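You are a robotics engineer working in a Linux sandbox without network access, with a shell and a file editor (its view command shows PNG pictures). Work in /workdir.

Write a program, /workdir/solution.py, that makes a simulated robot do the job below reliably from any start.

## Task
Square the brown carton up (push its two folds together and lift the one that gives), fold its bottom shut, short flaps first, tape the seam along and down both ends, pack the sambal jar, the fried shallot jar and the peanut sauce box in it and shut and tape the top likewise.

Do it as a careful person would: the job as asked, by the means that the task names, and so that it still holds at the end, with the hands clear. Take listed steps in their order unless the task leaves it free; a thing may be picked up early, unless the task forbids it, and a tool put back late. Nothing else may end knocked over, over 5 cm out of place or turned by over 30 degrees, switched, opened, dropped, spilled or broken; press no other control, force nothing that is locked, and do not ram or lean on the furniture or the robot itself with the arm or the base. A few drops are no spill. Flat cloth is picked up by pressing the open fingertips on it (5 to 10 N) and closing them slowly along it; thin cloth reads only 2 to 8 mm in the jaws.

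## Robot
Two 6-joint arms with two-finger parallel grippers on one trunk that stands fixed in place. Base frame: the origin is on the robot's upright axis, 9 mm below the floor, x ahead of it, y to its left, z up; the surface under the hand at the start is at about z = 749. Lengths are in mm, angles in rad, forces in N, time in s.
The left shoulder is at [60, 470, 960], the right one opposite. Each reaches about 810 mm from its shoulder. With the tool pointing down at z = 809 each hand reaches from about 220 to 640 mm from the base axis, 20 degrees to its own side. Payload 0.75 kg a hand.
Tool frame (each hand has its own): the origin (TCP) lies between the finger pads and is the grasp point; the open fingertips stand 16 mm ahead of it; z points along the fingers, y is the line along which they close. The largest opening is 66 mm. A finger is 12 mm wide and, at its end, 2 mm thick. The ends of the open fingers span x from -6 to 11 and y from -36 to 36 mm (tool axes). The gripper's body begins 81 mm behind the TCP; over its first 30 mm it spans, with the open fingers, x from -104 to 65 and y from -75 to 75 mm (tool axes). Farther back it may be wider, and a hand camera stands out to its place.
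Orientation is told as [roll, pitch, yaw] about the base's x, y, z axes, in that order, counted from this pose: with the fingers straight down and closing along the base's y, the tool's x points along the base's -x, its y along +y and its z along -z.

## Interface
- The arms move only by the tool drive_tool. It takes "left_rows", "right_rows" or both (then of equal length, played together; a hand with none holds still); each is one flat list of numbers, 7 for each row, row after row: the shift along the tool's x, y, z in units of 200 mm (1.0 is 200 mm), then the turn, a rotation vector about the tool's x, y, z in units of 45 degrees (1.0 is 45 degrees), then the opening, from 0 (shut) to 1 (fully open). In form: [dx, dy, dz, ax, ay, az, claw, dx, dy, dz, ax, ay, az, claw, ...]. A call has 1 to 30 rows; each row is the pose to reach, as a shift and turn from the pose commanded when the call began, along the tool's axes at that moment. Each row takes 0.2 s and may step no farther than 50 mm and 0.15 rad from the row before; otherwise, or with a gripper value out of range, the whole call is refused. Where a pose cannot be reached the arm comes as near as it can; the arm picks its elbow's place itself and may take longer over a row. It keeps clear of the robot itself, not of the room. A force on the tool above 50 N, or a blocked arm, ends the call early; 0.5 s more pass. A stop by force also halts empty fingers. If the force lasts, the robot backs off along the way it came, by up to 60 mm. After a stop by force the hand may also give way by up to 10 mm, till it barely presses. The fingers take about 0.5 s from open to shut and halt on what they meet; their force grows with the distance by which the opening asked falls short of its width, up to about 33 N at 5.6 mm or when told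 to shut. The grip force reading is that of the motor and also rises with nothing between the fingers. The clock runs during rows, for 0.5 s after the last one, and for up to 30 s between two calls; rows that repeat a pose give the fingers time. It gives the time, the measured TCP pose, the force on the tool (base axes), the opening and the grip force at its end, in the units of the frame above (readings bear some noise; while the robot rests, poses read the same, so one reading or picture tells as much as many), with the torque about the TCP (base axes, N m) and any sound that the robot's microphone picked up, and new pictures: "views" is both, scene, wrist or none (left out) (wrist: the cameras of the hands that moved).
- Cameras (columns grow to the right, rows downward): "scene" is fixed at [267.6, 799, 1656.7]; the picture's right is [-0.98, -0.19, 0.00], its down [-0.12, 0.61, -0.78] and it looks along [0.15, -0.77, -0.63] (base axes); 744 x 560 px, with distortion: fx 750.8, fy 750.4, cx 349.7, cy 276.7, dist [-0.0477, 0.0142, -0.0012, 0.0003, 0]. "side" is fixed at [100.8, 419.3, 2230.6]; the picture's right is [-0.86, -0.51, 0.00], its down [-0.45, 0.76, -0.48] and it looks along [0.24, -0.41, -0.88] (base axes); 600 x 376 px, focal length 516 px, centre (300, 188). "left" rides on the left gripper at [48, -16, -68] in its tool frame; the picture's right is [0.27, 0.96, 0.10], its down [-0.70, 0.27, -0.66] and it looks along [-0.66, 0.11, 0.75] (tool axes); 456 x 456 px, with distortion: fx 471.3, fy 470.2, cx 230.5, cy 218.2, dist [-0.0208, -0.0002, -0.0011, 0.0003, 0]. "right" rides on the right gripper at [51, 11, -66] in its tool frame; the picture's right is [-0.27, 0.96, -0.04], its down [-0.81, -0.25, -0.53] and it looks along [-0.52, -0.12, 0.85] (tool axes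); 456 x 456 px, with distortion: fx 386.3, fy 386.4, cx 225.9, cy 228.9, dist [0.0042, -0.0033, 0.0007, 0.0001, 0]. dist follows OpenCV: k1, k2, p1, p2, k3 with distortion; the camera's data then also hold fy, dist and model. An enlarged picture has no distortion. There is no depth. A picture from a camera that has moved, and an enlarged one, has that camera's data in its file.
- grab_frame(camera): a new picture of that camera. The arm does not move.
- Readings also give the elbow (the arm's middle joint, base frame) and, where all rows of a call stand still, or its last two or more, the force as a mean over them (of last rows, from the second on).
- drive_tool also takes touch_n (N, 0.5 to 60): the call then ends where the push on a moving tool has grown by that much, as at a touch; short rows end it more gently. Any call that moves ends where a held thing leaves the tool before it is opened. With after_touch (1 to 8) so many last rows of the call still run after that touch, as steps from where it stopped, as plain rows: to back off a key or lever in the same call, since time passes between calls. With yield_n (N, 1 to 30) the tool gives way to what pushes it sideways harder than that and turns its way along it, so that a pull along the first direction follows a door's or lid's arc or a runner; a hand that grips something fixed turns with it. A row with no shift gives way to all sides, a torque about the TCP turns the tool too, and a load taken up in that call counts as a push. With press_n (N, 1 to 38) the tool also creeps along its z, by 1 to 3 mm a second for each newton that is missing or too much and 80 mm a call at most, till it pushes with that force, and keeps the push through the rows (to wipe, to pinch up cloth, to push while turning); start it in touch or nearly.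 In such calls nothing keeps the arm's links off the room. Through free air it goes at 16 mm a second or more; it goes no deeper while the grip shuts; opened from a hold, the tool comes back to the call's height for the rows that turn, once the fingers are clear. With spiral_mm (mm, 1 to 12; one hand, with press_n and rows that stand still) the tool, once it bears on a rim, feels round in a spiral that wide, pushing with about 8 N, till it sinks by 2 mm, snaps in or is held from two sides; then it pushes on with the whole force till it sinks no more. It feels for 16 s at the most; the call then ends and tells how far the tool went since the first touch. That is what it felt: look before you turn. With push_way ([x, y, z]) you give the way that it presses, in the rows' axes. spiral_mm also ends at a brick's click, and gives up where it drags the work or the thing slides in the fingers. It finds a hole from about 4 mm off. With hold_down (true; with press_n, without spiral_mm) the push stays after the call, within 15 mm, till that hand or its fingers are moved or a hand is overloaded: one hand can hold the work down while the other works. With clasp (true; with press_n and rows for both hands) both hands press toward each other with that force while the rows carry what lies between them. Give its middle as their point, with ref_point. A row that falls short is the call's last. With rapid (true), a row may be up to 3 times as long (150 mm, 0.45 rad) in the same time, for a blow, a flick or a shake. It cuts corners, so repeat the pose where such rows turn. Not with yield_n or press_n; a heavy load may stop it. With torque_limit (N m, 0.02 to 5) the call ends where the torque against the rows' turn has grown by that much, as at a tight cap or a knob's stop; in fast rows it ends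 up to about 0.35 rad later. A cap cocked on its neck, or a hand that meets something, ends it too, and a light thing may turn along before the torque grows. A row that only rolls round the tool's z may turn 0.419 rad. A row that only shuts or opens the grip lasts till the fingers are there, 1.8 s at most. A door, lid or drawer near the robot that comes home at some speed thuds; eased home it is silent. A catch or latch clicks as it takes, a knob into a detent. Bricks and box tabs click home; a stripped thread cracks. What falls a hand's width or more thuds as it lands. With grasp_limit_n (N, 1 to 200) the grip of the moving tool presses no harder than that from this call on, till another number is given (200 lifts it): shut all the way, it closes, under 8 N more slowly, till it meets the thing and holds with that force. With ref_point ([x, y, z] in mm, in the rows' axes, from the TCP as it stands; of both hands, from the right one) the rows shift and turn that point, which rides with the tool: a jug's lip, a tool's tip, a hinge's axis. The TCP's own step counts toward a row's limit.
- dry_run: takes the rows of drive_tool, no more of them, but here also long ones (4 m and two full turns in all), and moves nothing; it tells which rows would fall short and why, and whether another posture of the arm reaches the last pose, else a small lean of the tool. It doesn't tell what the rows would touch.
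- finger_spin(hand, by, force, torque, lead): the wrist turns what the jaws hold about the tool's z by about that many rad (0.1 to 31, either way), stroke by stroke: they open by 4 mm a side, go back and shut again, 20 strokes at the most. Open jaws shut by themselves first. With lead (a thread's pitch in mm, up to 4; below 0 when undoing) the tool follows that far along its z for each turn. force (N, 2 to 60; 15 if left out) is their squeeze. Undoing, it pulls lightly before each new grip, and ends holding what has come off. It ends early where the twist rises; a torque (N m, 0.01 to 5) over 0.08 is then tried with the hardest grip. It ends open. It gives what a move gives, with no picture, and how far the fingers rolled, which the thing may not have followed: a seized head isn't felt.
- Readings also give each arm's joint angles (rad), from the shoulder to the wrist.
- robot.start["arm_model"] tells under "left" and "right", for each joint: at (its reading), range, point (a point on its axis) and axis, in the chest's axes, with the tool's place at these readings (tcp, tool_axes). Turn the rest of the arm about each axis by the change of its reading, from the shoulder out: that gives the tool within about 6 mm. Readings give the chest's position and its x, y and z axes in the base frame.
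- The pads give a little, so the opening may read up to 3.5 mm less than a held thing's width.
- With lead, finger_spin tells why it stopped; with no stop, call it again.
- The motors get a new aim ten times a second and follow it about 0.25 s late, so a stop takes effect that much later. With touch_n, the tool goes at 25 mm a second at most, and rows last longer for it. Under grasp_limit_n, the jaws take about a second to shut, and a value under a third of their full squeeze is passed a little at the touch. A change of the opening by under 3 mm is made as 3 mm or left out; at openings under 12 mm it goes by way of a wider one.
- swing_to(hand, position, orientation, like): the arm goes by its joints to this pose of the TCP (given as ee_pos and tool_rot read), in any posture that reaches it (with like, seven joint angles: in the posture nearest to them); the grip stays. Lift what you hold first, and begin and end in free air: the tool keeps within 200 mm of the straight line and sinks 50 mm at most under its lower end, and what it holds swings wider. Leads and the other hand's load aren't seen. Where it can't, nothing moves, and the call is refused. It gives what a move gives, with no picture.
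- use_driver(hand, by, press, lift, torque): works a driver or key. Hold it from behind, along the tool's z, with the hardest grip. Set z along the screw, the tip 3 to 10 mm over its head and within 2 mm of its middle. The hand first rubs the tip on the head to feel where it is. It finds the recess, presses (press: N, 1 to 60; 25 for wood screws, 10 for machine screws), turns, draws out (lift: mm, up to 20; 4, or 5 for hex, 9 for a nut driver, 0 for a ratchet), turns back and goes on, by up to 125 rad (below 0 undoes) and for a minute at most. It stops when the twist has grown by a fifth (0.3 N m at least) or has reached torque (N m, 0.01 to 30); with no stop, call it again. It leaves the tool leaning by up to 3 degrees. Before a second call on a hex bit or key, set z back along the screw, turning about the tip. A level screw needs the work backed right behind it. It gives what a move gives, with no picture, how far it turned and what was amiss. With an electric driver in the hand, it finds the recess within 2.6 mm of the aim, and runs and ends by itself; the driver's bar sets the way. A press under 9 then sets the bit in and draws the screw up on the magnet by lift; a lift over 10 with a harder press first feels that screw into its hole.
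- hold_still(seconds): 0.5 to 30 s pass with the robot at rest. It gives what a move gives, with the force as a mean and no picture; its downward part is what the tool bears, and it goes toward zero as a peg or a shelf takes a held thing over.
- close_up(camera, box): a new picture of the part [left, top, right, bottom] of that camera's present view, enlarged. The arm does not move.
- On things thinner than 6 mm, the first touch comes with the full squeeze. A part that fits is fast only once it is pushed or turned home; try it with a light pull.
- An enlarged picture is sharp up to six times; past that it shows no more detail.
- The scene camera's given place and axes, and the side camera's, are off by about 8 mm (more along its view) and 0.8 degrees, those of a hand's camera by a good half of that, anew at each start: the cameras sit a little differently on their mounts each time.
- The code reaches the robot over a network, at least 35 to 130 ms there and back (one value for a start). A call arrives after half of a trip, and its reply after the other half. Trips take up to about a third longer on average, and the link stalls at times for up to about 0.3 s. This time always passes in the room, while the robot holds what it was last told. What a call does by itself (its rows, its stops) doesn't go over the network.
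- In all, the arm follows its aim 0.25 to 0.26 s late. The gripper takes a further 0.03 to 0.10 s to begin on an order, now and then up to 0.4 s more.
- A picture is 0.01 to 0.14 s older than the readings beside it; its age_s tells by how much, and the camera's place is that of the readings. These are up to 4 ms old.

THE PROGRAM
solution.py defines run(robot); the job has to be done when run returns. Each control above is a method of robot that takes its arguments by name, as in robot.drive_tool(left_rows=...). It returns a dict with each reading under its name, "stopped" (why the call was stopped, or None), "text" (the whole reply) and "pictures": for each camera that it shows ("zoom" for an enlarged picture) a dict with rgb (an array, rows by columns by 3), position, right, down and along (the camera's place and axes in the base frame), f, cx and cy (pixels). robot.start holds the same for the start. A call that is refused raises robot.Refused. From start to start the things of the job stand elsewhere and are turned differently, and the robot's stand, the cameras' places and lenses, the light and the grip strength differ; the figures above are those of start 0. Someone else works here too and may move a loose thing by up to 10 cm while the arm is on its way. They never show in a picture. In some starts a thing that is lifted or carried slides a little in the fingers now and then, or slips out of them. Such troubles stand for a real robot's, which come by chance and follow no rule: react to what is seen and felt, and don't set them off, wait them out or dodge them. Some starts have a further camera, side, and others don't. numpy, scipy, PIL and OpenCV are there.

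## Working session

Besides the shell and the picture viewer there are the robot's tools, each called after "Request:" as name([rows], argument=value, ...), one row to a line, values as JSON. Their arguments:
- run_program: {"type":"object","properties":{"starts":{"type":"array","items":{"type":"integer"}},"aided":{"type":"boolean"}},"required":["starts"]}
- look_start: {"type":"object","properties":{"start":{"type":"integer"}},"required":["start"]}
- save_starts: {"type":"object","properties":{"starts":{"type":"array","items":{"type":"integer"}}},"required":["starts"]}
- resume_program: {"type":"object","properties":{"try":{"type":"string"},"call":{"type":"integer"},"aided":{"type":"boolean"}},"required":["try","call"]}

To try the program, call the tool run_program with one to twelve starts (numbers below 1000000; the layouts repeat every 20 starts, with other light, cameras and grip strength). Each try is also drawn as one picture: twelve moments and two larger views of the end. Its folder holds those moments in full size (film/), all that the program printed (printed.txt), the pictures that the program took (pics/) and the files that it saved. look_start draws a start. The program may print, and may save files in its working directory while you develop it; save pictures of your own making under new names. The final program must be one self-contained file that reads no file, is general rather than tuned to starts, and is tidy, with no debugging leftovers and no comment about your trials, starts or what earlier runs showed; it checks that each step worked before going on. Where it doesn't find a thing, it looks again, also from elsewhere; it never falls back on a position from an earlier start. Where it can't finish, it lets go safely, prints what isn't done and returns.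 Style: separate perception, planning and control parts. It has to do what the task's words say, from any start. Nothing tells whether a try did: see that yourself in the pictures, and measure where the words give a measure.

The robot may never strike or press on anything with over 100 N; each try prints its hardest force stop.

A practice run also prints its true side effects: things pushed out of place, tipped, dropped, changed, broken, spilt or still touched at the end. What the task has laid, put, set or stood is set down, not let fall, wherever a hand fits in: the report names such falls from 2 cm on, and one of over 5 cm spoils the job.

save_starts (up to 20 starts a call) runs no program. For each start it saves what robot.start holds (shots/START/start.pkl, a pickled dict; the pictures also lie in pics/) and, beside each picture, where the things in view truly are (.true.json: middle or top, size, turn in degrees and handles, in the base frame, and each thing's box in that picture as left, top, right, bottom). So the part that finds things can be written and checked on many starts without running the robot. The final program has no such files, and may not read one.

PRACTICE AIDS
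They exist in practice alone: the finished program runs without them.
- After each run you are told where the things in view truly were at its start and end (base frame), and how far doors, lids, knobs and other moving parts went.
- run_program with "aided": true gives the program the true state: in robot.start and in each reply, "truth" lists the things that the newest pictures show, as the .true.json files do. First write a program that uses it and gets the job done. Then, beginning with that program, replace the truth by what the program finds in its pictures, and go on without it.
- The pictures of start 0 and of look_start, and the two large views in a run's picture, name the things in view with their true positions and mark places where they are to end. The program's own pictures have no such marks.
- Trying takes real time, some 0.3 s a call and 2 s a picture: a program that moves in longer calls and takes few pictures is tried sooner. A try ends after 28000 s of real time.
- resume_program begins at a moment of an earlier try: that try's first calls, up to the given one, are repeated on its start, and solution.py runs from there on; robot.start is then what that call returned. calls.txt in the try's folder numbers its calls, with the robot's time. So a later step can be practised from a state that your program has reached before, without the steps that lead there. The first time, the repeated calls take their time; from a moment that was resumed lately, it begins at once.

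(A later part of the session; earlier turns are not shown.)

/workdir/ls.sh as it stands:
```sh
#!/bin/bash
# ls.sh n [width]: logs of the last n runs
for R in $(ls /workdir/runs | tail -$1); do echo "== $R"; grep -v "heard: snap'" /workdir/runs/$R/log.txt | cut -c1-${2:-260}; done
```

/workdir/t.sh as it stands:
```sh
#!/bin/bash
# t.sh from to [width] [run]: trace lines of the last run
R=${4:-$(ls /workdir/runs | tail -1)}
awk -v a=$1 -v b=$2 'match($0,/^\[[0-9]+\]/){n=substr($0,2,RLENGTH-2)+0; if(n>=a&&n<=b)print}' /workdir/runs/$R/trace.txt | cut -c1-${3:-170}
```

Request:
run_program(starts=[9,14,8,1,2,5], aided=true)

```text
start 9: the program ran to its end; ended at 1683 s after 947 calls; force stops 1, the hardest at 53 N; side effects: none; picture: runs/056_start9/film.png
truly, at the start (base frame, mm): sambal jar middle [460.0, -77.0, 779.0], turned -101.0 degrees; brown carton inside top [418.0, -255.0, 814.0], turned -107.0 degrees; fried shallot jar middle [497.0, 16.0, 779.0], turned -116.0 degrees; peanut sauce box middle [620.0, -63.0, 759.0], turned -11.0 degrees; brown carton back bottom flap middle [337.0, -377.0, 751.0], turned to 0.0 degrees (shut 90.0, open 0.0); brown carton left bottom flap middle [391.0, -215.0, 748.0], turned to 0.0 degrees (shut 90.0, open 0.0); brown carton right bottom flap middle [332.0, -407.0, 744.0], turned to -0.0 degrees (shut 90.0, open 0.0); brown carton back wall middle [417.0, -401.0, 751.0], turned to 178.0 degrees (shut 90.0, open 0.0); brown carton front bottom flap middle [378.0, -243.0, 742.0], turned to 0.0 degrees (shut 90.0, open 0.0); brown carton right wall middle [408.0, -430.0, 744.0], turned to 2.0 degrees (shut 90.0, open 0.0); brown carton left wall middle [467.0, -238.0, 748.0], turned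 to 2.0 degrees (shut 90.0, open 0.0); brown carton back top flap middle [498.0, -426.0, 751.0], turned to 0.0 degrees (shut 90.0, open 0.0); brown carton right top flap middle [485.0, -453.0, 744.0], turned to -0.0 degrees (shut 90.0, open 0.0); brown carton front top flap middle [538.0, -292.0, 742.0], turned to 0.0 degrees (shut 90.0, open 0.0); brown carton left top flap middle [543.0, -262.0, 748.0], turned to 0.0 degrees (shut 90.0, open 0.0)
truly, at the end (base frame, mm): brown carton middle [354.0, -102.0, 859.0], turned -64.0 degrees; sambal jar middle [566.0, 261.0, 779.0], turned -10.0 degrees; brown carton inside top [418.0, -71.0, 901.0], turned -64.0 degrees; fried shallot jar middle [521.0, 229.0, 779.0], turned -97.0 degrees; peanut sauce box middle [440.0, 280.0, 759.0], turned -180.0 degrees; red tape gun middle [443.0, -696.0, 769.0], turned 12.0 degrees; brown carton left bottom flap middle [389.0, -11.0, 903.0], turned to 89.9 degrees (shut 90.0, open 0.0); brown carton left wall middle [374.0, 21.0, 859.0], turned to 90.0 degrees (shut 90.0, open 0.0); brown carton back bottom flap middle [451.0, -55.0, 907.0], turned to 90.3 degrees (shut 90.0, open 0.0)
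truly, parts that move: brown carton back bottom flap turns from 90 (shut) to 0 (open) degrees: 0 at the start, 0 to 90.4 on the way, 90.3 at the end; brown carton left bottom flap turns from 90 (shut) to 0 (open) degrees: 0 at the start, 0 to 98.8 on the way, 89.9 at the end; brown carton right bottom flap turns from 90 (shut) to 0 (open) degrees: -0 at the start, -0 to 98.8 on the way, 89.9 at the end; brown carton back wall turns from 90 (shut) to 0 (open) degrees: 178 at the start, 45 to 178 on the way, 90 at the end; brown carton front bottom flap turns from 90 (shut) to 0 (open) degrees: 0 at the start, 0 to 90.4 on the way, 90.1 at the end; brown carton right wall turns from 90 (shut) to 0 (open) degrees: 2 at the start, 2 to 135 on the way, 90 at the end; brown carton left wall turns from 90 (shut) to 0 (open) degrees: 2 at the start, 2 to 135 on the way, 90 at the end; brown carton back top flap turns from 90 (shut) to 0 (open) degrees: 0 at the start, -4.7 to 1.3 on the way, 0.4 at the end

start 14: the program ran to its end; ended at 1433 s after 715 calls; force stops 0; side effects: carton back bottom is still touched; picture: runs/056_start14/film.png
truly, at the start (base frame, mm): brown carton middle [390.0, -155.0, 745.0], turned 3.0 degrees; sambal jar middle [391.0, 184.0, 779.0], turned -125.0 degrees; brown carton inside top [393.0, -198.0, 816.0], turned 3.0 degrees; fried shallot jar middle [335.0, 94.0, 779.0], turned -96.0 degrees; peanut sauce box middle [435.0, 120.0, 764.0], turned -151.0 degrees; brown carton left top flap middle [356.0, -77.0, 751.0], turned to 0.0 degrees (shut 90.0, open 0.0); brown carton front top flap middle [386.0, -72.0, 745.0], turned to 0.0 degrees (shut 90.0, open 0.0); brown carton left bottom flap middle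 [365.0, -237.0, 751.0], turned to 0.0 degrees (shut 90.0, open 0.0); brown carton front bottom flap middle [395.0, -239.0, 745.0], turned to 0.0 degrees (shut 90.0, open 0.0); brown carton left wall middle [360.0, -157.0, 751.0], turned to 2.0 degrees (shut 90.0, open 0.0); brown carton back top flap middle [525.0, -64.0, 753.0], turned to 0.0 degrees (shut 90.0, open 0.0); brown carton back bottom flap middle [535.0, -231.0, 753.0], turned to 0.0 degrees (shut 90.0, open 0.0); brown carton back wall middle [530.0, -148.0, 753.0], turned to 178.0 degrees (shut 90.0, open 0.0); red tape gun middle [365.0, -541.0, 772.0], turned 52.0 degrees
truly, at the end (base frame, mm): brown carton middle [278.0, -140.0, 1099.0], turned -98.0 degrees; sambal jar middle [315.0, 358.0, 779.0], turned -107.0 degrees; brown carton inside top [350.0, -128.0, 1139.0], turned -98.0 degrees; fried shallot jar middle [285.0, 260.0, 779.0], turned -85.0 degrees; peanut sauce box middle [428.0, 419.0, 764.0], turned 179.0 degrees; brown carton back bottom flap middle [399.0, -118.0, 1170.0], turned to 40.2 degrees (shut 90.0, open 0.0); brown carton back wall middle [421.0, -156.0, 1104.0], turned to 90.2 degrees (shut 90.0, open 0.0); brown carton right bottom flap middle [343.0, -184.0, 1174.0], turned to 86.4 degrees (shut 90.0, open 0.0); brown carton front bottom flap middle [306.0, -109.0, 1164.0], turned to 47.6 degrees (shut 90.0, open 0.0); brown carton right wall middle [337.0, -237.0, 1150.0], turned to 89.8 degrees (shut 90.0, open 0.0); brown carton left bottom flap middle [358.0, -68.0, 1111.0], turned to 86.5 degrees (shut 90.0, open 0.0); brown carton back top flap middle [418.0, -196.0, 1030.0], turned to 1.4 degrees (shut 90.0, open 0.0); brown carton left wall middle [361.0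, -59.0, 1054.0], turned to 89.8 degrees (shut 90.0, open 0.0); brown carton right top flap middle [335.0, -275.0, 1079.0], turned to 0.0 degrees (shut 90.0, open 0.0); brown carton left top flap middle [359.0, -97.0, 983.0], turned to -0.0 degrees (shut 90.0, open 0.0); brown carton front top flap middle [277.0, -179.0, 1025.0], turned to 1.1 degrees (shut 90.0, open 0.0)
truly, parts that move: brown carton left top flap turns from 90 (shut) to 0 (open) degrees: 0 at the start, 0 to 0 on the way, -0 at the end; brown carton front top flap turns from 90 (shut) to 0 (open) degrees: 0 at the start, -2.3 to 2.9 on the way, 1.1 at the end; brown carton left bottom flap turns from 90 (shut) to 0 (open) degrees: 0 at the start, 0 to 99.3 on the way, 86.5 at the end; brown carton front bottom flap turns from 90 (shut) to 0 (open) degrees: 0 at the start, 0 to 90.3 on the way, 47.6 at the end; brown carton left wall turns from 90 (shut) to 0 (open) degrees: 2 at the start, 2 to 135 on the way, 89.8 at the end; brown carton back top flap turns from 90 (shut) to 0 (open) degrees: 0 at the start, -2.7 to 5.2 on the way, 1.4 at the end; brown carton back bottom flap turns from 90 (shut) to 0 (open) degrees: 0 at the start, 0 to 90.3 on the way, 40.2 at the end; brown carton back wall turns from 90 (shut) to 0 (open) degrees: 178 at the start, 45 to 178 on the way, 90.2 at the end

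start 8: the program ran to its end; ended at 506 s after 309 calls; force stops 0; side effects: none; picture: runs/056_start8/film.png
truly, at the start (base frame, mm): brown carton middle [393.0, -310.0, 750.0], turned -87.0 degrees; sambal jar middle [392.0, -70.0, 784.0], turned -83.0 degrees; brown carton inside top [351.0, -312.0, 821.0], turned -87.0 degrees; fried shallot jar middle [473.0, 34.0, 784.0], turned -104.0 degrees; peanut sauce box middle [548.0, -51.0, 768.0], turned -120.0 degrees; brown carton back bottom flap middle [316.0, -454.0, 759.0], turned to 0.0 degrees (shut 90.0, open 0.0); brown carton back wall middle [400.0, -450.0, 759.0], turned to 178.0 degrees (shut 90.0, open 0.0); brown carton front bottom flap middle [309.0, -314.0, 750.0], turned to 0.0 degrees (shut 90.0, open 0.0); brown carton left bottom flap middle [312.0, -284.0, 756.0], turned to 0.0 degrees (shut 90.0, open 0.0); brown carton left wall middle [391.0, -280.0, 756.0], turned to 2.0 degrees (shut 90.0, open 0.0); brown carton back top flap middle [483.0, -446.0, 759.0], turned to 0.0 degrees (shut 90.0, open 0.0); brown carton front top flap middle [477.0, -306.0, 750.0], turned to 0.0 degrees (shut 90.0, open 0.0); brown carton left top flap middle [471.0, -276.0, 756.0], turned to 0.0 degrees (shut 90.0, open 0.0); red tape gun middle [438.0, -643.0, 777.0], turned 12.0 degrees
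truly, at the end (base frame, mm): brown carton middle [425.0, -48.0, 750.0], turned -85.0 degrees; sambal jar middle [392.0, 267.0, 784.0], turned -86.0 degrees; fried shallot jar middle [475.0, 283.0, 784.0], turned -81.0 degrees; peanut sauce box middle [547.0, 237.0, 768.0], turned -90.0 degrees; red tape gun middle [438.0, -643.0, 777.0], turned 12.0 degrees; brown carton left top flap middle [495.0, 64.0, 822.0], turned to -0.0 degrees (shut 90.0, open 0.0); brown carton left wall middle [415.0, 56.0, 822.0], turned to 92.1 degrees (shut 90.0, open 0.0); brown carton back top flap middle [508.0, -35.0, 893.0], turned to 0.0 degrees (shut 90.0, open 0.0); brown carton back wall middle [424.0, -42.0, 893.0], turned to 87.9 degrees (shut 90.0, open 0.0); brown carton left bottom flap middle [336.0, 49.0, 822.0], turned to -0.0 degrees (shut 90.0, open 0.0); brown carton back bottom flap middle [341.0, -50.0, 893.0], turned to 0.0 degrees (shut 90.0, open 0.0)
truly, parts that move: brown carton back bottom flap turns from 90 (shut) to 0 (open) degrees: 0 at the start, 0 to 0 on the way, 0 at the end; brown carton back wall turns from 90 (shut) to 0 (open) degrees: 178 at the start, 45 to 178 on the way, 87.9 at the end; brown carton front bottom flap turns from 90 (shut) to 0 (open) degrees: 0 at the start, 0 to 0.2 on the way, 0.2 at the end; brown carton left bottom flap turns from 90 (shut) to 0 (open) degrees: 0 at the start, 0 to 0 on the way, -0 at the end; brown carton left wall turns from 90 (shut) to 0 (open) degrees: 2 at the start, 2 to 135 on the way, 92.1 at the end; brown carton back top flap turns from 90 (shut) to 0 (open) degrees: 0 at the start, 0 to 0 on the way, 0 at the end; brown carton front top flap turns from 90 (shut) to 0 (open) degrees: 0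 at the start, 0 to 0.2 on the way, 0.2 at the end; brown carton left top flap turns from 90 (shut) to 0 (open) degrees: 0 at the start, 0 to 0 on the way, -0 at the end

start 1: the program ran to its end; ended at 1064 s after 514 calls; force stops 0; side effects: none; picture: runs/056_start1/film.png
truly, at the start (base frame, mm): brown carton middle [431.0, -157.0, 732.0], turned -104.0 degrees; sambal jar middle [399.0, 157.0, 767.0], turned -88.0 degrees; brown carton inside top [390.0, -147.0, 804.0], turned -104.0 degrees; fried shallot jar middle [419.0, 230.0, 767.0], turned -68.0 degrees; peanut sauce box middle [544.0, 101.0, 750.0], turned 100.0 degrees; brown carton left bottom flap middle [361.0, -109.0, 738.0], turned to 0.0 degrees (shut 90.0, open 0.0); brown carton front bottom flap middle [350.0, -137.0, 732.0], turned to 0.0 degrees (shut 90.0, open 0.0); brown carton left wall middle [438.0, -128.0, 738.0], turned to 2.0 degrees (shut 90.0, open 0.0); brown carton back bottom flap middle [317.0, -273.0, 741.0], turned to 0.0 degrees (shut 90.0, open 0.0); brown carton back wall middle [398.0, -293.0, 741.0], turned to 178.0 degrees (shut 90.0, open 0.0); brown carton right bottom flap middle [314.0, -304.0, 735.0], turned to -0.0 degrees (shut 90.0, open 0.0); brown carton left top flap middle [516.0, -146.0, 738.0], turned to 0.0 degrees (shut 90.0, open 0.0); brown carton front top flap middle [513.0, -177.0, 732.0], turned to 0.0 degrees (shut 90.0, open 0.0); brown carton right wall middle [391.0, -322.0, 735.0], turned to 2.0 degrees (shut 90.0, open 0.0); brown carton back top flap middle [480.0, -313.0, 741.0], turned to 0.0 degrees (shut 90.0, open 0.0); brown carton right top flap middle [469.0, -341.0, 735.0], turned to -0.0 degrees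 (shut 90.0, open 0.0)
truly, at the end (base frame, mm): brown carton middle [435.0, 39.0, 849.0], turned -123.0 degrees; sambal jar middle [311.0, 307.0, 767.0], turned -79.0 degrees; brown carton inside top [495.0, 0.0, 891.0], turned -123.0 degrees; fried shallot jar middle [425.0, 444.0, 767.0], turned -10.0 degrees; peanut sauce box middle [487.0, 327.0, 750.0], turned -90.0 degrees; brown carton right bottom flap middle [460.0, -52.0, 898.0], turned to 83.3 degrees (shut 90.0, open 0.0); brown carton back bottom flap middle [539.0, -21.0, 924.0], turned to 42.0 degrees (shut 90.0, open 0.0); brown carton right wall middle [442.0, -83.0, 849.0], turned to 92.3 degrees (shut 90.0, open 0.0); brown carton front bottom flap middle [435.0, 39.0, 933.0], turned to -0.1 degrees (shut 90.0, open 0.0); brown carton back wall middle [559.0, -34.0, 849.0], turned to 87.7 degrees (shut 90.0, open 0.0); brown carton left bottom flap middle [534.0, 58.0, 895.0], turned to 88.3 degrees (shut 90.0, open 0.0); brown carton right top flap middle [442.0, -83.0, 769.0], turned to -0.0 degrees (shut 90.0, open 0.0); brown carton back top flap middle [558.0, -33.0, 766.0], turned to 2.0 degrees (shut 90.0, open 0.0); brown carton left wall middle [553.0, 88.0, 849.0], turned to 92.3 degrees (shut 90.0, open 0.0); brown carton front top flap middle [435.0, 39.0, 766.0], turned to -0.3 degrees (shut 90.0, open 0.0)
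truly, parts that move: brown carton left bottom flap turns from 90 (shut) to 0 (open) degrees: 0 at the start, 0 to 99.2 on the way, 88.3 at the end; brown carton front bottom flap turns from 90 (shut) to 0 (open) degrees: 0 at the start, -0.9 to 14.6 on the way, -0.1 at the end; brown carton left wall turns from 90 (shut) to 0 (open) degrees: 2 at the start, 2 to 134.8 on the way, 92.3 at the end; brown carton back bottom flap turns from 90 (shut) to 0 (open) degrees: 0 at the start, 0 to 75.8 on the way, 42 at the end; brown carton back wall turns from 90 (shut) to 0 (open) degrees: 178 at the start, 45.2 to 178 on the way, 87.7 at the end; brown carton right bottom flap turns from 90 (shut) to 0 (open) degrees: -0 at the start, -0 to 99.6 on the way, 83.3 at the end; brown carton left top flap turns from 90 (shut) to 0 (open) degrees: 0 at the start, 0 to 0 on the way, 0 at the end; brown carton front top flap turns from 90 (shut) to 0 (open) degrees: 0 at the start, -3.5 to 6 on the way, -0.3 at the end

start 2: the program ran to its end; ended at 731 s after 378 calls; force stops 0; side effects: none; picture: runs/056_start2/film.png
truly, at the start (base frame, mm): brown carton middle [350.0, -175.0, 737.0], turned -85.0 degrees; sambal jar middle [372.0, 133.0, 772.0], turned -78.0 degrees; brown carton inside top [308.0, -178.0, 809.0], turned -85.0 degrees; fried shallot jar middle [344.0, 40.0, 772.0], turned -111.0 degrees; peanut sauce box middle [462.0, 79.0, 755.0], turned 114.0 degrees; brown carton back top flap middle [445.0, -308.0, 746.0], turned to 0.0 degrees (shut 90.0, open 0.0); brown carton back wall middle [361.0, -314.0, 746.0], turned to 178.0 degrees (shut 90.0, open 0.0); brown carton front top flap middle [434.0, -168.0, 737.0],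 turned to 0.0 degrees (shut 90.0, open 0.0); brown carton left top flap middle [428.0, -139.0, 744.0], turned to 0.0 degrees (shut 90.0, open 0.0); brown carton back bottom flap middle [278.0, -321.0, 746.0], turned to 0.0 degrees (shut 90.0, open 0.0); brown carton left wall middle [348.0, -145.0, 744.0], turned to 2.0 degrees (shut 90.0, open 0.0); brown carton front bottom flap middle [267.0, -182.0, 737.0], turned to 0.0 degrees (shut 90.0, open 0.0); brown carton left bottom flap middle [268.0, -151.0, 744.0], turned to 0.0 degrees (shut 90.0, open 0.0); carton leaflet middle [727.0, -277.0, 868.0], turned -97.0 degrees; red tape gun middle [331.0, -580.0, 765.0], turned 25.0 degrees
truly, at the end (base frame, mm): brown carton middle [353.0, -90.0, 855.0], turned -64.0 degrees; sambal jar middle [284.0, 258.0, 772.0], turned -73.0 degrees; brown carton inside top [418.0, -58.0, 897.0], turned -64.0 degrees; fried shallot jar middle [314.0, 359.0, 772.0], turned -78.0 degrees; peanut sauce box middle [471.0, 340.0, 755.0], turned 90.0 degrees; red tape gun middle [331.0, -580.0, 765.0], turned 25.0 degrees; brown carton left bottom flap middle [389.0, 1.0, 901.0], turned to 86.8 degrees (shut 90.0, open 0.0); brown carton left wall middle [373.0, 33.0, 855.0], turned to 89.9 degrees (shut 90.0, open 0.0)
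truly, parts that move: brown carton back top flap turns from 90 (shut) to 0 (open) degrees: 0 at the start, -4.3 to 0.8 on the way, 0 at the end; brown carton back wall turns from 90 (shut) to 0 (open) degrees: 178 at the start, 45 to 178 on the way, 90.1 at the end; brown carton front top flap turns from 90 (shut) to 0 (open) degrees: 0 at the start, -0.1 to 4.4 on the way, 0.6 at the end; brown carton left top flap turns from 90 (shut) to 0 (open) degrees: 0 at the start, 0 to 0 on the way, -0 at the end; brown carton back bottom flap turns from 90 (shut) to 0 (open) degrees: 0 at the start, 0 to 90.3 on the way, 50.9 at the end; brown carton left wall turns from 90 (shut) to 0 (open) degrees: 2 at the start, 2 to 135 on the way, 89.9 at the end; brown carton front bottom flap turns from 90 (shut) to 0 (open) degrees: 0 at the start, 0 to 90.3 on the way, 51 at the end; brown carton left bottom flap turns from 90 (shut) to 0 (open) degrees: 0 at the start, 0 to 99.3 on the way, 86.8 at the end

start 5: the program ran to its end; ended at 844 s after 461 calls; force stops 0; side effects: none; picture: runs/056_start5/film.png
truly, at the start (base frame, mm): brown carton middle [361.0, -191.0, 734.0], turned -95.0 degrees; sambal jar middle [304.0, 53.0, 767.0], turned -99.0 degrees; brown carton inside top [319.0, -188.0, 806.0], turned -95.0 degrees; fried shallot jar middle [327.0, 185.0, 767.0], turned -88.0 degrees; peanut sauce box middle [487.0, 70.0, 753.0], turned 48.0 degrees; brown carton left bottom flap middle [284.0, -154.0, 740.0], turned to 0.0 degrees (shut 90.0, open 0.0); brown carton left wall middle [364.0, -161.0, 740.0], turned to 2.0 degrees (shut 90.0, open 0.0); brown carton front bottom flap middle [278.0, -184.0, 734.0], turned to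 0.0 degrees (shut 90.0, open 0.0); brown carton left top flap middle [443.0, -168.0, 740.0], turned to 0.0 degrees (shut 90.0, open 0.0); brown carton back bottom flap middle [266.0, -324.0, 743.0], turned to 0.0 degrees (shut 90.0, open 0.0); brown carton front top flap middle [445.0, -198.0, 734.0], turned to 0.0 degrees (shut 90.0, open 0.0); brown carton back wall middle [349.0, -331.0, 743.0], turned to 178.0 degrees (shut 90.0, open 0.0); brown carton back top flap middle [433.0, -338.0, 743.0], turned to 0.0 degrees (shut 90.0, open 0.0)
truly, at the end (base frame, mm): brown carton middle [361.0, -191.0, 734.0], turned -95.0 degrees; sambal jar middle [322.0, 357.0, 767.0], turned -63.0 degrees; brown carton inside top [319.0, -188.0, 806.0], turned -95.0 degrees; fried shallot jar middle [289.0, 263.0, 767.0], turned -83.0 degrees; peanut sauce box middle [407.0, 14.0, 753.0], turned 0.0 degrees; red tape gun middle [317.0, -561.0, 761.0], turned 31.0 degrees; brown carton right bottom flap middle [267.0, -354.0, 736.0], turned to -0.0 degrees (shut 90.0, open 0.0); brown carton right wall middle [347.0, -361.0, 736.0], turned to 2.0 degrees (shut 90.0, open 0.0); brown carton back bottom flap middle [266.0, -324.0, 743.0], turned to 0.0 degrees (shut 90.0, open 0.0); brown carton back wall middle [349.0, -331.0, 743.0], turned to 178.0 degrees (shut 90.0, open 0.0)
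truly, parts that move: brown carton left bottom flap turns from 90 (shut) to 0 (open) degrees: 0 at the start, 0 to 0 on the way, 0 at the end; brown carton left wall turns from 90 (shut) to 0 (open) degrees: 2 at the start, 2 to 2 on the way, 2 at the end; brown carton front bottom flap turns from 90 (shut) to 0 (open) degrees: 0 at the start, 0 to 0 on the way, 0 at the end; brown carton left top flap turns from 90 (shut) to 0 (open) degrees: 0 at the start, 0 to 0 on the way, 0 at the end; brown carton back bottom flap turns from 90 (shut) to 0 (open) degrees: 0 at the start, 0 to 0 on the way, 0 at the end; brown carton front top flap turns from 90 (shut) to 0 (open) degrees: 0 at the start, 0 to 0 on the way, 0 at the end; brown carton back wall turns from 90 (shut) to 0 (open) degrees: 178 at the start, 178 to 178 on the way, 178 at the end; brown carton back top flap turns from 90 (shut) to 0 (open) degrees: 0 at the start, 0 to 0 on the way, 0 at the end
```

```bash
cd /workdir && ./ls.sh 6 210
```

```text
== 056_start1
calibrated 16 16 (-1,-2,1)
0-58 survey 135s   
58-121 set_goods_aside 128s   
121-175 square_up 123s C(442,-44,804) y-91 t90 s-2 f(0,0,0,0)  
175-199 turn_bottom_up 61s C(422,19,849) y-89 t0 s1 f(0,0,0,0)  
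  @489 [('bring_carton', 2563), ('shift_carton', 2264), ('clasp_carton', 2247)] C(496,0,849) y-123 t0 s-2 f(83,42,88,0)
Trying to fold its bottom shut: the left hand cannot reach its work
199-512 fold its bottom shut FAILED Trouble('the sambal jar or the fried shallot jar is not to be seen') [('review', 2052), ('find_goods', 2006), ('find_jars', 2018), ('_search', 1950), ('require', 28)] C(496,0
== 056_start14
calibrated 18 18 (0,1,0)
0-60 survey 119s   
60-122 set_goods_aside 117s   
122-209 square_up 204s C(420,-52,816) y-84 t90 s-2 f(0,0,0,0)  
209-240 turn_bottom_up 66s C(420,13,862) y-89 t0 s0 f(0,0,0,0)  
  @694 [('find_carton', 2048)] C(350,-149,1102) y-98 t28 s0 f(86,40,86,48)
Trying to fold its bottom shut: the carton is not to be seen
240-713 fold its bottom shut FAILED Trouble('the carton is not to be seen') [('review', 2051), ('find_carton', 2048)] C(350,-148,1101) y-98 t28 s0 f(86,40,86,48)
== 056_start2
calibrated 18 18 (2,2,1)
0-60 survey 135s   
60-115 set_goods_aside 112s   
115-164 square_up 117s C(424,-47,809) y-85 t90 s-2 f(0,0,0,0)  
164-187 turn_bottom_up 62s C(418,15,855) y-88 t0 s2 f(0,0,0,0)  
187-243 fold 161s C(420,13,855) y-91 t0 s1 f(88,52,88,52)  
  @268 [('tape_seam', 2389), ('grip_gun', 2362), ('begin', 2094)] C(418,-58,855) y-64 t0 s0 f(87,51,87,51)
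Trying to tape its bottom: the right hand cannot reach its work
  @286 [('tape_seam', 2389), ('grip_gun', 2362), ('begin', 2094)] C(418,-58,855) y-64 t0 s0 f(87,51,87,51)
Trying to tape its bottom: the right hand cannot reach its work
  @304 [('tape_seam', 2389), ('grip_gun', 2362), ('begin', 2094)] C(418,-58,855) y-64 t0 s0 f(87,51,87,51)
Trying to tape its bottom: the right hand cannot reach its work
  @322 [('tape_seam', 2389), ('grip_gun', 2362), ('begin', 2094)] C(418,-58,855) y-64 t0 s0 f(87,51,87,51)
Trying to tape its bottom: the right hand cannot reach its work
  @340 [('tape_seam', 2389), ('grip_gun', 2362), ('begin', 2094)] C(418,-58,855) y-64 t0 s0 f(87,51,87,51)
Trying to tape its bottom: the right hand cannot reach its work
  @358 [('tape_seam', 2389), ('grip_gun', 2362), ('begin', 2094)] C(418,-58,855) y-64 t0 s0 f(87,51,87,51)
Trying to tape its bottom: the right hand cannot reach its work
243-376 tape its bottom FAILED Trouble('6 tries to tape its bottom failed') [('require', 28)] C(418,-58,855) y-64 t0 s0 f(87,51,87,51)
== 056_start5
calibrated 18 18 (-2,1,0)
0-61 survey 129s   
  @134 [('carry', 2135), ('require', 28)] C(361,-191,806) y-95 t90 s88 f(0,0,0,0)
Trying to set the goods aside: the peanut sauce box cannot be set down where it should
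  @197 [('carry', 2135), ('require', 28)] C(361,-191,806) y-95 t90 s88 f(0,0,0,0)
Trying to set the goods aside: the peanut sauce box cannot be set down where it should
  @259 [('carry', 2135), ('require', 28)] C(361,-191,806) y-95 t90 s88 f(0,0,0,0)
Trying to set the goods aside: the peanut sauce box cannot be set down where it should
  @321 [('carry', 2135), ('require', 28)] C(361,-191,806) y-95 t90 s88 f(0,0,0,0)
Trying to set the goods aside: the peanut sauce box cannot be set down where it should
  !! 372 ['stopped in row 5 (right hand): the held thing left the tool; the commanded pose is now the measured one']
  @372 [('bring_nearer', 2538), ('carry', 2145), ('move', 528)] C(361,-191,806) y-95 t90 s88 f(0,0,0,0)
Trying to set the goods aside: stopped in row 5 (right hand): the held thing left the tool; the commanded pose is now the measured one
  @440 [('carry', 2135), ('require', 28)] C(361,-191,806) y-95 t90 s88 f(0,0,0,0)
Trying to set the goods aside: the peanut sauce box cannot be set down where it should
61-459 set the goods aside FAILED Trouble('6 tries to set the goods aside failed') [('require', 28)] C(361,-191,806) y-95 t90 s88 f(0,0,0,0)
== 056_start8
calibrated 18 18 (2,-3,0)
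0-60 survey 123s   
60-144 set_goods_aside 159s   
144-199 square_up 125s C(425,-47,822) y-85 t90 s-2 f(0,0,0,0)  
  @199 [('clasp_carton', 2247), ('begin', 2094), ('require', 28)] C(425,-47,822) y-85 t90 s-2 f(0,0,0,0)
Trying to stand it bottom up: the left hand cannot reach its work
  @217 [('clasp_carton', 2247), ('begin', 2094), ('require', 28)] C(425,-48,822) y-85 t90 s-2 f(0,0,0,0)
Trying to stand it bottom up: the left hand cannot reach its work
  @235 [('clasp_carton', 2247), ('begin', 2094), ('require', 28)] C(425,-48,822) y-85 t90 s-2 f(0,0,0,0)
Trying to stand it bottom up: the left hand cannot reach its work
  @253 [('clasp_carton', 2247), ('begin', 2094), ('require', 28)] C(425,-48,822) y-85 t90 s-2 f(0,0,0,0)
Trying to stand it bottom up: the left hand cannot reach its work
  @271 [('clasp_carton', 2247), ('begin', 2094), ('require', 28)] C(425,-48,822) y-85 t90 s-2 f(0,0,0,0)
Trying to stand it bottom up: the left hand cannot reach its work
  @289 [('clasp_carton', 2247), ('begin', 2094), ('require', 28)] C(425,-48,822) y-85 t90 s-2 f(0,0,0,0)
Trying to stand it bottom up: the left hand cannot reach its work
199-307 stand it bottom up FAILED Trouble('6 tries to stand it bottom up failed') [('require', 28)] C(425,-48,822) y-85 t90 s-2 f(0,0,0,0)
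== 056_start9
calibrated 18 18 (5,2,-1)
0-59 survey 125s   
59-151 set_goods_aside 179s   
151-206 square_up 116s C(405,-49,814) y-78 t90 s-2 f(0,0,0,0)  
206-233 turn_bottom_up 58s C(418,16,859) y-88 t0 s2 f(0,0,0,0)  
233-283 fold 136s C(421,14,859) y-93 t0 s2 f(88,52,88,52)  
  @397 [('require', 28)] C(415,-58,859) y-64 t0 s0 f(90,90,90,90)
Trying to tape its bottom: the tape has a gap
  @498 [('require', 28)] C(417,-61,859) y-64 t0 s0 f(90,90,90,90)
Trying to tape its bottom: the tape has a gap
  @606 [('require', 28)] C(418,-64,859) y-64 t0 s0 f(90,90,90,90)
Trying to tape its bottom: the tape has a gap
  !! 646 ['heard: rip, rip']
  !! 685 ['heard: snap, rip']
  @713 [('require', 28)] C(419,-66,859) y-63 t0 s0 f(90,90,90,90)
Trying to tape its bottom: the tape has a gap
  @828 [('require', 28)] C(420,-69,859) y-63 t0 s0 f(90,90,90,90)
Trying to tape its bottom: the tape has a gap
  !! 925 ['stopped in row 6 (right hand): the force on the tool passed its limit at 53 N (the readings are from after the stop); the commanded pose is now the measured one']
  @925 [('tape_seam', 2404), ('move', 528), ('play', 511)] C(419,-70,859) y-64 t0 s0 f(90,90,90,90)
Trying to tape its bottom: stopped in row 6 (right hand): the force on the tool passed its limit at 53 N (the readings are from after the stop); the commanded pose is now the measured one
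283-945 tape its bottom FAILED Trouble('6 tries to tape its bottom failed') [('require', 28)] C(419,-71,859) y-64 t0 s0 f(90,90,90,90)
```

```bash
cd /workdir; ./t.sh 200 250 150 056_start1 | sed 's/fold_f://;s/ t0//' | awk 'NR>4'; echo; ./t.sh 240 292 150 056_start14 | sed 's/fold_f://;s/ t0//' | awk 'NR>4' | head -22; grep find_carton runs/056_start14/see.txt | sed -n 4,7p
```

```text
[204] 2308 C(422,19,849) y-89 s1 f(0,0,0,0) |l e(0,0,0) p(0,0,0) o66 
[209] 2310 C(422,18,849) y-89 s1 f(1,0,1,0) |l e(3,2,0) p(0,0,0) o66 |r e(3,-3,-2) p(0,0,0) o66 
[210] 2311 C(422,18,849) y-89 s1 f(22,0,20,0) |l e(-1,-1,0) p(0,-3,-1) o66 |r e(-1,1,-2) p(0,3,-1) o66 
[211] 2312 C(423,18,849) y-89 s1 f(46,0,48,0) |l e(-1,-2,2) p(0,-3,-4) o66 |r e(0,0,1) p(0,3,-4) o66 
[212] 2313 C(422,18,849) y-89 s1 f(99,0,99,0) |l e(1,0,-1) p(0,1,-9) o66 |r e(-1,1,-3) p(0,-1,-9) o66 
[213] 2314 C(424,18,849) y-89 s1 f(94,7,94,0) |l e(-1,0,2) p(0,0,-10) o66 |r e(-1,0,1) p(0,0,-10) o66 
[214] 2315 C(417,20,849) y-88 s3 f(94,28,94,0) |l e(0,0,1) p(0,0,-11) o55 |r e(2,0,0) p(0,0,-11) o56 
[215] 2316 C(413,20,849) y-88 s3 f(96,49,96,0) |l e(-2,-3,0) p(0,0,-11) o42 |r e(0,1,-1) p(0,0,-11) o41 
[216] 2319 C(413,19,849) y-88 s3 f(96,49,96,0) |r e(0,1,-1) p(0,0,-14) o42 
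[217] 2320 C(412,19,849) y-88 s3 f(96,48,95,0) |l e(-3,-2,1) p(0,0,-5) o60 
[218] 2320 C(412,19,849) y-88 s3 f(96,48,84,0) |l e(0,-1,0) p(0,0,0) o60 
[219] 2320 C(412,19,849) y-88 s3 f(96,48,84,0) |l e(-2,0,1) p(0,0,0) o60 
[220] 2321 C(412,19,849) y-88 s3 f(96,48,84,0) |l e(-2,1,0) p(0,0,0) o0 
[221] 2321 C(412,19,849) y-88 s3 f(96,48,84,0) |l e(-2,-1,0) p(0,0,0) o0 
[222] 2321 C(412,19,849) y-88 s3 f(96,48,84,0) |l e(0,1,0) p(0,0,0) o0 
[223] 2321 C(413,19,849) y-88 s3 f(96,48,84,2) |l e(-5,-3,-1) p(0,0,0) o0 
[224] 2321 C(424,15,849) y-92 s2 f(97,50,85,8) |l e(-3,-2,-1) p(3,0,-1) o0 
[225] 2321 C(430,13,849) y-94 s2 f(96,50,85,15) |l e(-5,-3,0) p(3,0,-2) o0 
[226] 2321 C(445,13,849) y-103 s2 f(96,54,86,12) |l e(-7,-2,-3) p(2,0,-2) o0 
[227] 2321 C(454,12,849) y-107 s2 f(97,56,86,11) |l e(-12,-3,-7) p(1,0,-3) o0 
[228] 2321 C(459,9,849) y-108 s2 f(97,57,86,8) |l e(-17,-6,-6) p(1,0,-3) o0 
[229] 2321 C(461,8,849) y-109 s2 f(97,57,86,2) |l e(-19,-7,-7) p(0,0,-3) o0 
[230] 2321 C(461,8,849) y-109 s2 f(97,57,86,2) |l e(-19,-6,-8) p(0,0,-11) o0 
[231] 2323 C(461,8,849) y-109 s2 f(88,44,84,2) |r e(8,-7,5) p(0,0,-5) o58 
[232] 2323 C(471,5,849) y-108 s2 f(87,29,80,2) |r e(0,0,0) p(0,0,0) o61 
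[233] 2323 C(471,5,849) y-108 s2 f(87,29,80,2) |r e(0,0,-1) p(0,0,0) o61 
[234] 2325 C(471,5,849) y-108 s2 f(87,29,80,2) |r e(0,0,0) p(0,0,0) o0 
[235] 2325 C(471,5,849) y-108 s2 f(87,28,80,2) |r e(0,-1,-1) p(0,0,0) o0 
[236] 2325 C(471,5,849) y-108 s2 f(87,28,80,2) |r e(0,0,0) p(0,0,0) o0 
[237] 2325 C(471,5,849) y-108 s2 f(87,28,80,2) |r e(1,0,5) p(0,0,0) o0 
[238] 2325 C(471,5,849) y-108 s2 f(87,28,80,2) |r e(-10,6,-2) p(-2,0,-2) o0 
[239] 2325 C(471,5,850) y-108 s2 f(87,28,80,2) |r e(-4,4,5) p(-1,0,-3) o0 
[240] 2325 C(470,4,850) y-108 t1 s2 f(88,31,81,2) |r e(0,4,15) p(-1,0,-3) o0 
[241] 2325 C(475,5,849) y-108 s3 f(88,40,82,0) |r e(0,8,22) p(0,0,-3) o0 
[242] 2325 C(483,1,848) y-106 t1 s3 f(89,64,87,0) |r e(-9,7,-3) p(0,0,-11) o0 
[243] 2326 C(484,1,849) y-106 t1 s3 f(92,66,87,0) 
[244] 2327 C(483,0,849) y-105 s3 f(88,36,82,0) |l e(2,1,-1) p(0,0,0) o0 |r e(-2,0,-1) p(0,0,0) o0 
[245] 2329 C(483,0,849) y-105 s3 f(88,36,82,0) |l e(1,0,1) p(0,0,0) o0 |r e(0,1,2) p(0,0,0) o0 
[246] C(483,0,849) y-105 s3 f(88,36,82,0) |l e(-2,1,-3) p(0,0,0) o0 
[247] C(483,0,849) y-105 s3 f(88,36,82,0) |l e(-3,1,-3) p(0,0,0) o66 
[249] C(483,0,849) y-105 s3 f(88,36,82,0) |r e(0,1,1) p(0,0,0) o0 
[250] C(483,0,849) y-105 s3 f(88,36,82,0) |r e(-1,-1,1) p(0,0,0) o66 

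[249] 2310 C(420,14,862) y-89 s0 f(1,0,2,0) |l e(3,3,0) p(0,0,0) o66 |r e(2,-3,1) p(0,0,0) o66 
[250] 2311 C(420,14,862) y-88 s0 f(23,0,23,0) |l e(0,-2,2) p(0,-3,-1) o66 |r e(-3,2,1) p(0,3,-1) o66 
[251] 2312 C(420,14,862) y-88 s0 f(48,0,50,0) |l e(0,-4,3) p(0,-3,-4) o66 |r e(-2,4,4) p(0,3,-4) o66 
[252] 2313 C(419,13,862) y-89 s1 f(99,0,99,0) |l e(-1,-2,0) p(0,1,-9) o66 |r e(-2,1,-2) p(0,-1,-9) o65 
[253] 2314 C(421,13,862) y-89 s1 f(94,8,94,0) |l e(-2,-2,3) p(0,0,-10) o66 |r e(-2,0,1) p(0,0,-10) o65 
[254] 2315 C(419,13,862) y-89 s1 f(94,35,94,0) |l e(-1,-2,2) p(0,0,-11) o55 |r e(-1,1,1) p(0,0,-11) o55 
[255] 2316 C(417,13,862) y-89 s1 f(96,55,96,0) |l e(-3,-3,0) p(0,0,-11) o40 |r e(-2,2,-1) p(0,0,-11) o40 
[256] 2319 C(416,13,862) y-89 s1 f(96,55,96,0) |r e(-3,2,-1) p(0,0,-14) o40 
[257] 2320 C(416,14,862) y-89 s1 f(96,55,92,0) |l e(-4,-3,3) p(0,0,-5) o60 
[258] 2320 C(416,14,862) y-89 s1 f(96,55,87,0) |l e(-1,0,-1) p(0,0,0) o60 
[259] 2320 C(416,13,862) y-89 s1 f(96,55,87,0) |l e(-1,0,0) p(0,0,0) o60 
[260] 2321 C(416,13,862) y-89 s1 f(96,55,87,0) |l e(-1,0,0) p(0,0,0) o0 
[261] 2321 C(416,13,862) y-89 s1 f(96,55,87,0) |l e(0,0,0) p(0,0,0) o0 
[262] 2321 C(416,13,862) y-89 s1 f(96,55,87,2) |l e(-3,-2,1) p(0,0,0) o0 
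[263] 2321 C(423,12,862) y-91 s1 f(97,56,87,8) |l e(-3,-2,0) p(3,0,-1) o0 
[264] 2321 C(429,9,862) y-92 s1 f(97,56,87,15) |l e(-4,-3,2) p(3,0,-2) o0 
[265] 2321 C(434,7,862) y-94 s1 f(97,56,87,16) |l e(-10,-6,2) p(2,0,-2) o0 
[266] 2321 C(443,5,862) y-98 s1 f(97,57,87,17) |l e(-14,-9,0) p(1,0,-3) o0 
[267] 2321 C(462,3,862) y-111 s-1 f(98,61,88,9) |l e(-11,-5,-5) p(1,0,-3) o0 
[268] 2321 C(464,2,862) y-112 s-1 f(98,61,88,5) |l e(-14,-5,-7) p(0,0,-3) o0 
[269] 2321 C(464,2,862) y-112 s-1 f(98,62,88,5) |l e(-14,-5,-7) p(0,0,-11) o0 
[270] 2323 C(464,1,862) y-112 s-1 f(90,46,87,5) |r e(10,-10,3) p(0,0,-5) o60 
  [240] find_carton lrci list 0.59 ['e(0,0,0) y0 s-0 f(0,0,0,0)'] 7s
  [292] find_carton lrci list 0.57 ['e(-1,1,0) y0 s-0 f(0,-3,0,1)'] 10s
  [319] find_carton lrci list 0.61 ['e(-1,0,0) y0 s-0 f(0,0,1,0)'] 7s
  [369] find_carton lrci list 0.58 ['e(-1,0,0) y0 s0 f(0,0,0,0)'] 10s
```

```bash
cd /workdir && for r in 056_start9 056_start2; do grep "fold_f:232[1-5]" runs/$r/trace.txt | sed -n 3,22p | cut -c1-150 | sed 's/fold_f://;s/ t0//;s/ o0//' | sed -n '1,11p;15,20p'; echo; done; grep "fold_f" runs/051_start11/trace.txt | sed -n 20,27p | sed 's/fold_f://;s/ t0//;s/ o0//'
```

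```text
[253] 2321 C(405,17,859) y-88 s1 f(96,47,85,0) |l e(-1,0,-1) p(0,0,0) 
[254] 2321 C(407,17,859) y-88 s1 f(96,47,85,4) |l e(-7,-3,0) p(0,0,0) 
[255] 2321 C(415,15,859) y-90 s2 f(96,47,85,11) |l e(-5,-2,-1) p(3,0,-1) 
[256] 2321 C(420,13,859) y-92 s2 f(96,48,85,18) |l e(-6,-4,1) p(3,0,-2) 
[257] 2321 C(421,12,859) y-93 s1 f(97,48,86,29) |l e(-8,-6,2) p(2,0,-2) 
[258] 2321 C(422,11,859) y-93 s0 f(97,48,86,43) |l e(-8,-7,5) p(1,0,-3) 
[259] 2321 C(422,11,859) y-93 s0 f(97,49,88,61) |l e(-6,-8,8) p(1,0,-3) 
[260] 2321 C(421,11,859) y-93 s0 f(97,49,89,83) |l e(-5,-8,7) p(0,0,-3) 
[261] 2321 C(420,12,859) y-93 s1 f(96,49,90,90) |l e(-6,-7,2) p(0,0,-11) 
[262] 2323 C(420,12,859) y-93 s1 f(92,35,90,90) |r e(6,-7,1) p(0,0,-5) o60 
[263] 2323 C(420,12,859) y-93 s1 f(90,30,90,90) |r e(1,-1,1) p(0,0,0) o60 
[267] 2325 C(420,12,859) y-93 s1 f(90,27,90,90) |r e(1,1,1) p(0,0,0) 
[268] 2325 C(420,12,859) y-93 s1 f(90,27,90,90) |r e(1,0,1) p(0,0,0) 
[269] 2325 C(420,12,859) y-93 s1 f(90,40,90,90) |r e(1,-1,2) p(-2,0,-2) 
[270] 2325 C(420,12,859) y-93 s1 f(90,49,90,90) |r e(4,-1,7) p(-1,0,-3) 
[271] 2325 C(420,12,859) y-93 s1 f(90,60,90,90) |r e(5,-1,12) p(-1,0,-3) 
[272] 2325 C(420,12,859) y-93 s1 f(90,86,90,90) |r e(1,0,5) p(0,0,-3) 

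[208] 2321 C(411,15,854) y-88 s2 f(96,53,86,0) |l e(0,0,1) p(0,0,0) 
[209] 2321 C(411,15,854) y-88 s2 f(96,53,86,0) |l e(0,0,-2) p(0,0,0) 
[210] 2321 C(411,15,854) y-88 s2 f(96,53,86,0) |l e(1,1,0) p(0,0,0) 
[211] 2321 C(411,15,854) y-88 s2 f(96,53,86,0) |l e(1,-1,1) p(0,0,0) 
[212] 2321 C(411,15,854) y-88 s2 f(96,53,86,0) |l e(0,1,0) p(0,0,0) 
[213] 2321 C(411,15,855) y-88 s2 f(96,53,86,3) |l e(-5,-3,0) p(0,0,0) 
[214] 2321 C(416,14,855) y-89 s2 f(97,53,86,11) |l e(-6,-4,-1) p(3,0,-1) 
[215] 2321 C(419,13,855) y-90 s2 f(97,54,86,18) |l e(-8,-5,1) p(3,0,-2) 
[216] 2321 C(420,12,855) y-91 s1 f(97,54,86,32) |l e(-6,-5,3) p(2,0,-2) 
[217] 2321 C(421,12,855) y-91 s1 f(97,54,87,44) |l e(-6,-6,6) p(1,0,-3) 
[218] 2321 C(422,11,855) y-91 s0 f(97,54,88,59) |l e(-3,-6,8) p(1,0,-3) 
[222] 2323 C(418,12,855) y-91 s1 f(90,33,90,90) |r e(0,0,0) p(0,0,0) o60 
[223] 2323 C(418,12,855) y-91 s1 f(90,30,90,90) |r e(0,0,0) p(0,0,0) o60 
[224] 2325 C(418,12,855) y-91 s1 f(90,30,90,90) |r e(0,0,1) p(0,0,0) 
[225] 2325 C(418,12,855) y-91 s1 f(90,30,90,90) |r e(1,-1,0) p(0,0,0) 
[226] 2325 C(418,12,855) y-91 s1 f(90,30,90,90) |r e(0,1,0) p(0,0,0) 
[227] 2325 C(418,12,855) y-91 s1 f(90,30,90,90) |r e(1,0,1) p(0,0,0) 

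[215] 1636 C(423,13,867) y-91 s1 f(97,53,86,17) |l e(-6,-3,3) p(3,0,-2) 
[216] 1636 C(424,13,867) y-91 s1 f(97,53,86,32) |l e(-5,-4,4) p(2,0,-2) 
[217] 1636 C(425,12,867) y-91 s1 f(97,53,87,44) |l e(-5,-5,7) p(1,0,-3) 
[218] 1636 C(425,12,867) y-92 s0 f(97,53,88,62) |l e(-2,-6,8) p(1,0,-3) 
[219] 1636 C(424,12,867) y-92 s0 f(97,53,89,81) |l e(-2,-6,8) p(0,0,-3) 
[220] 1636 C(422,13,867) y-92 s1 f(97,53,90,90) |l e(-3,-5,2) p(0,0,-11) 
[221] 1638 C(422,13,867) y-92 s1 f(91,38,90,90) |r e(2,-3,2) p(0,0,-5) o60 
[222] 1638 C(422,13,867) y-92 s1 f(90,33,90,90) |r e(1,-1,-1) p(0,0,0) o60 
```

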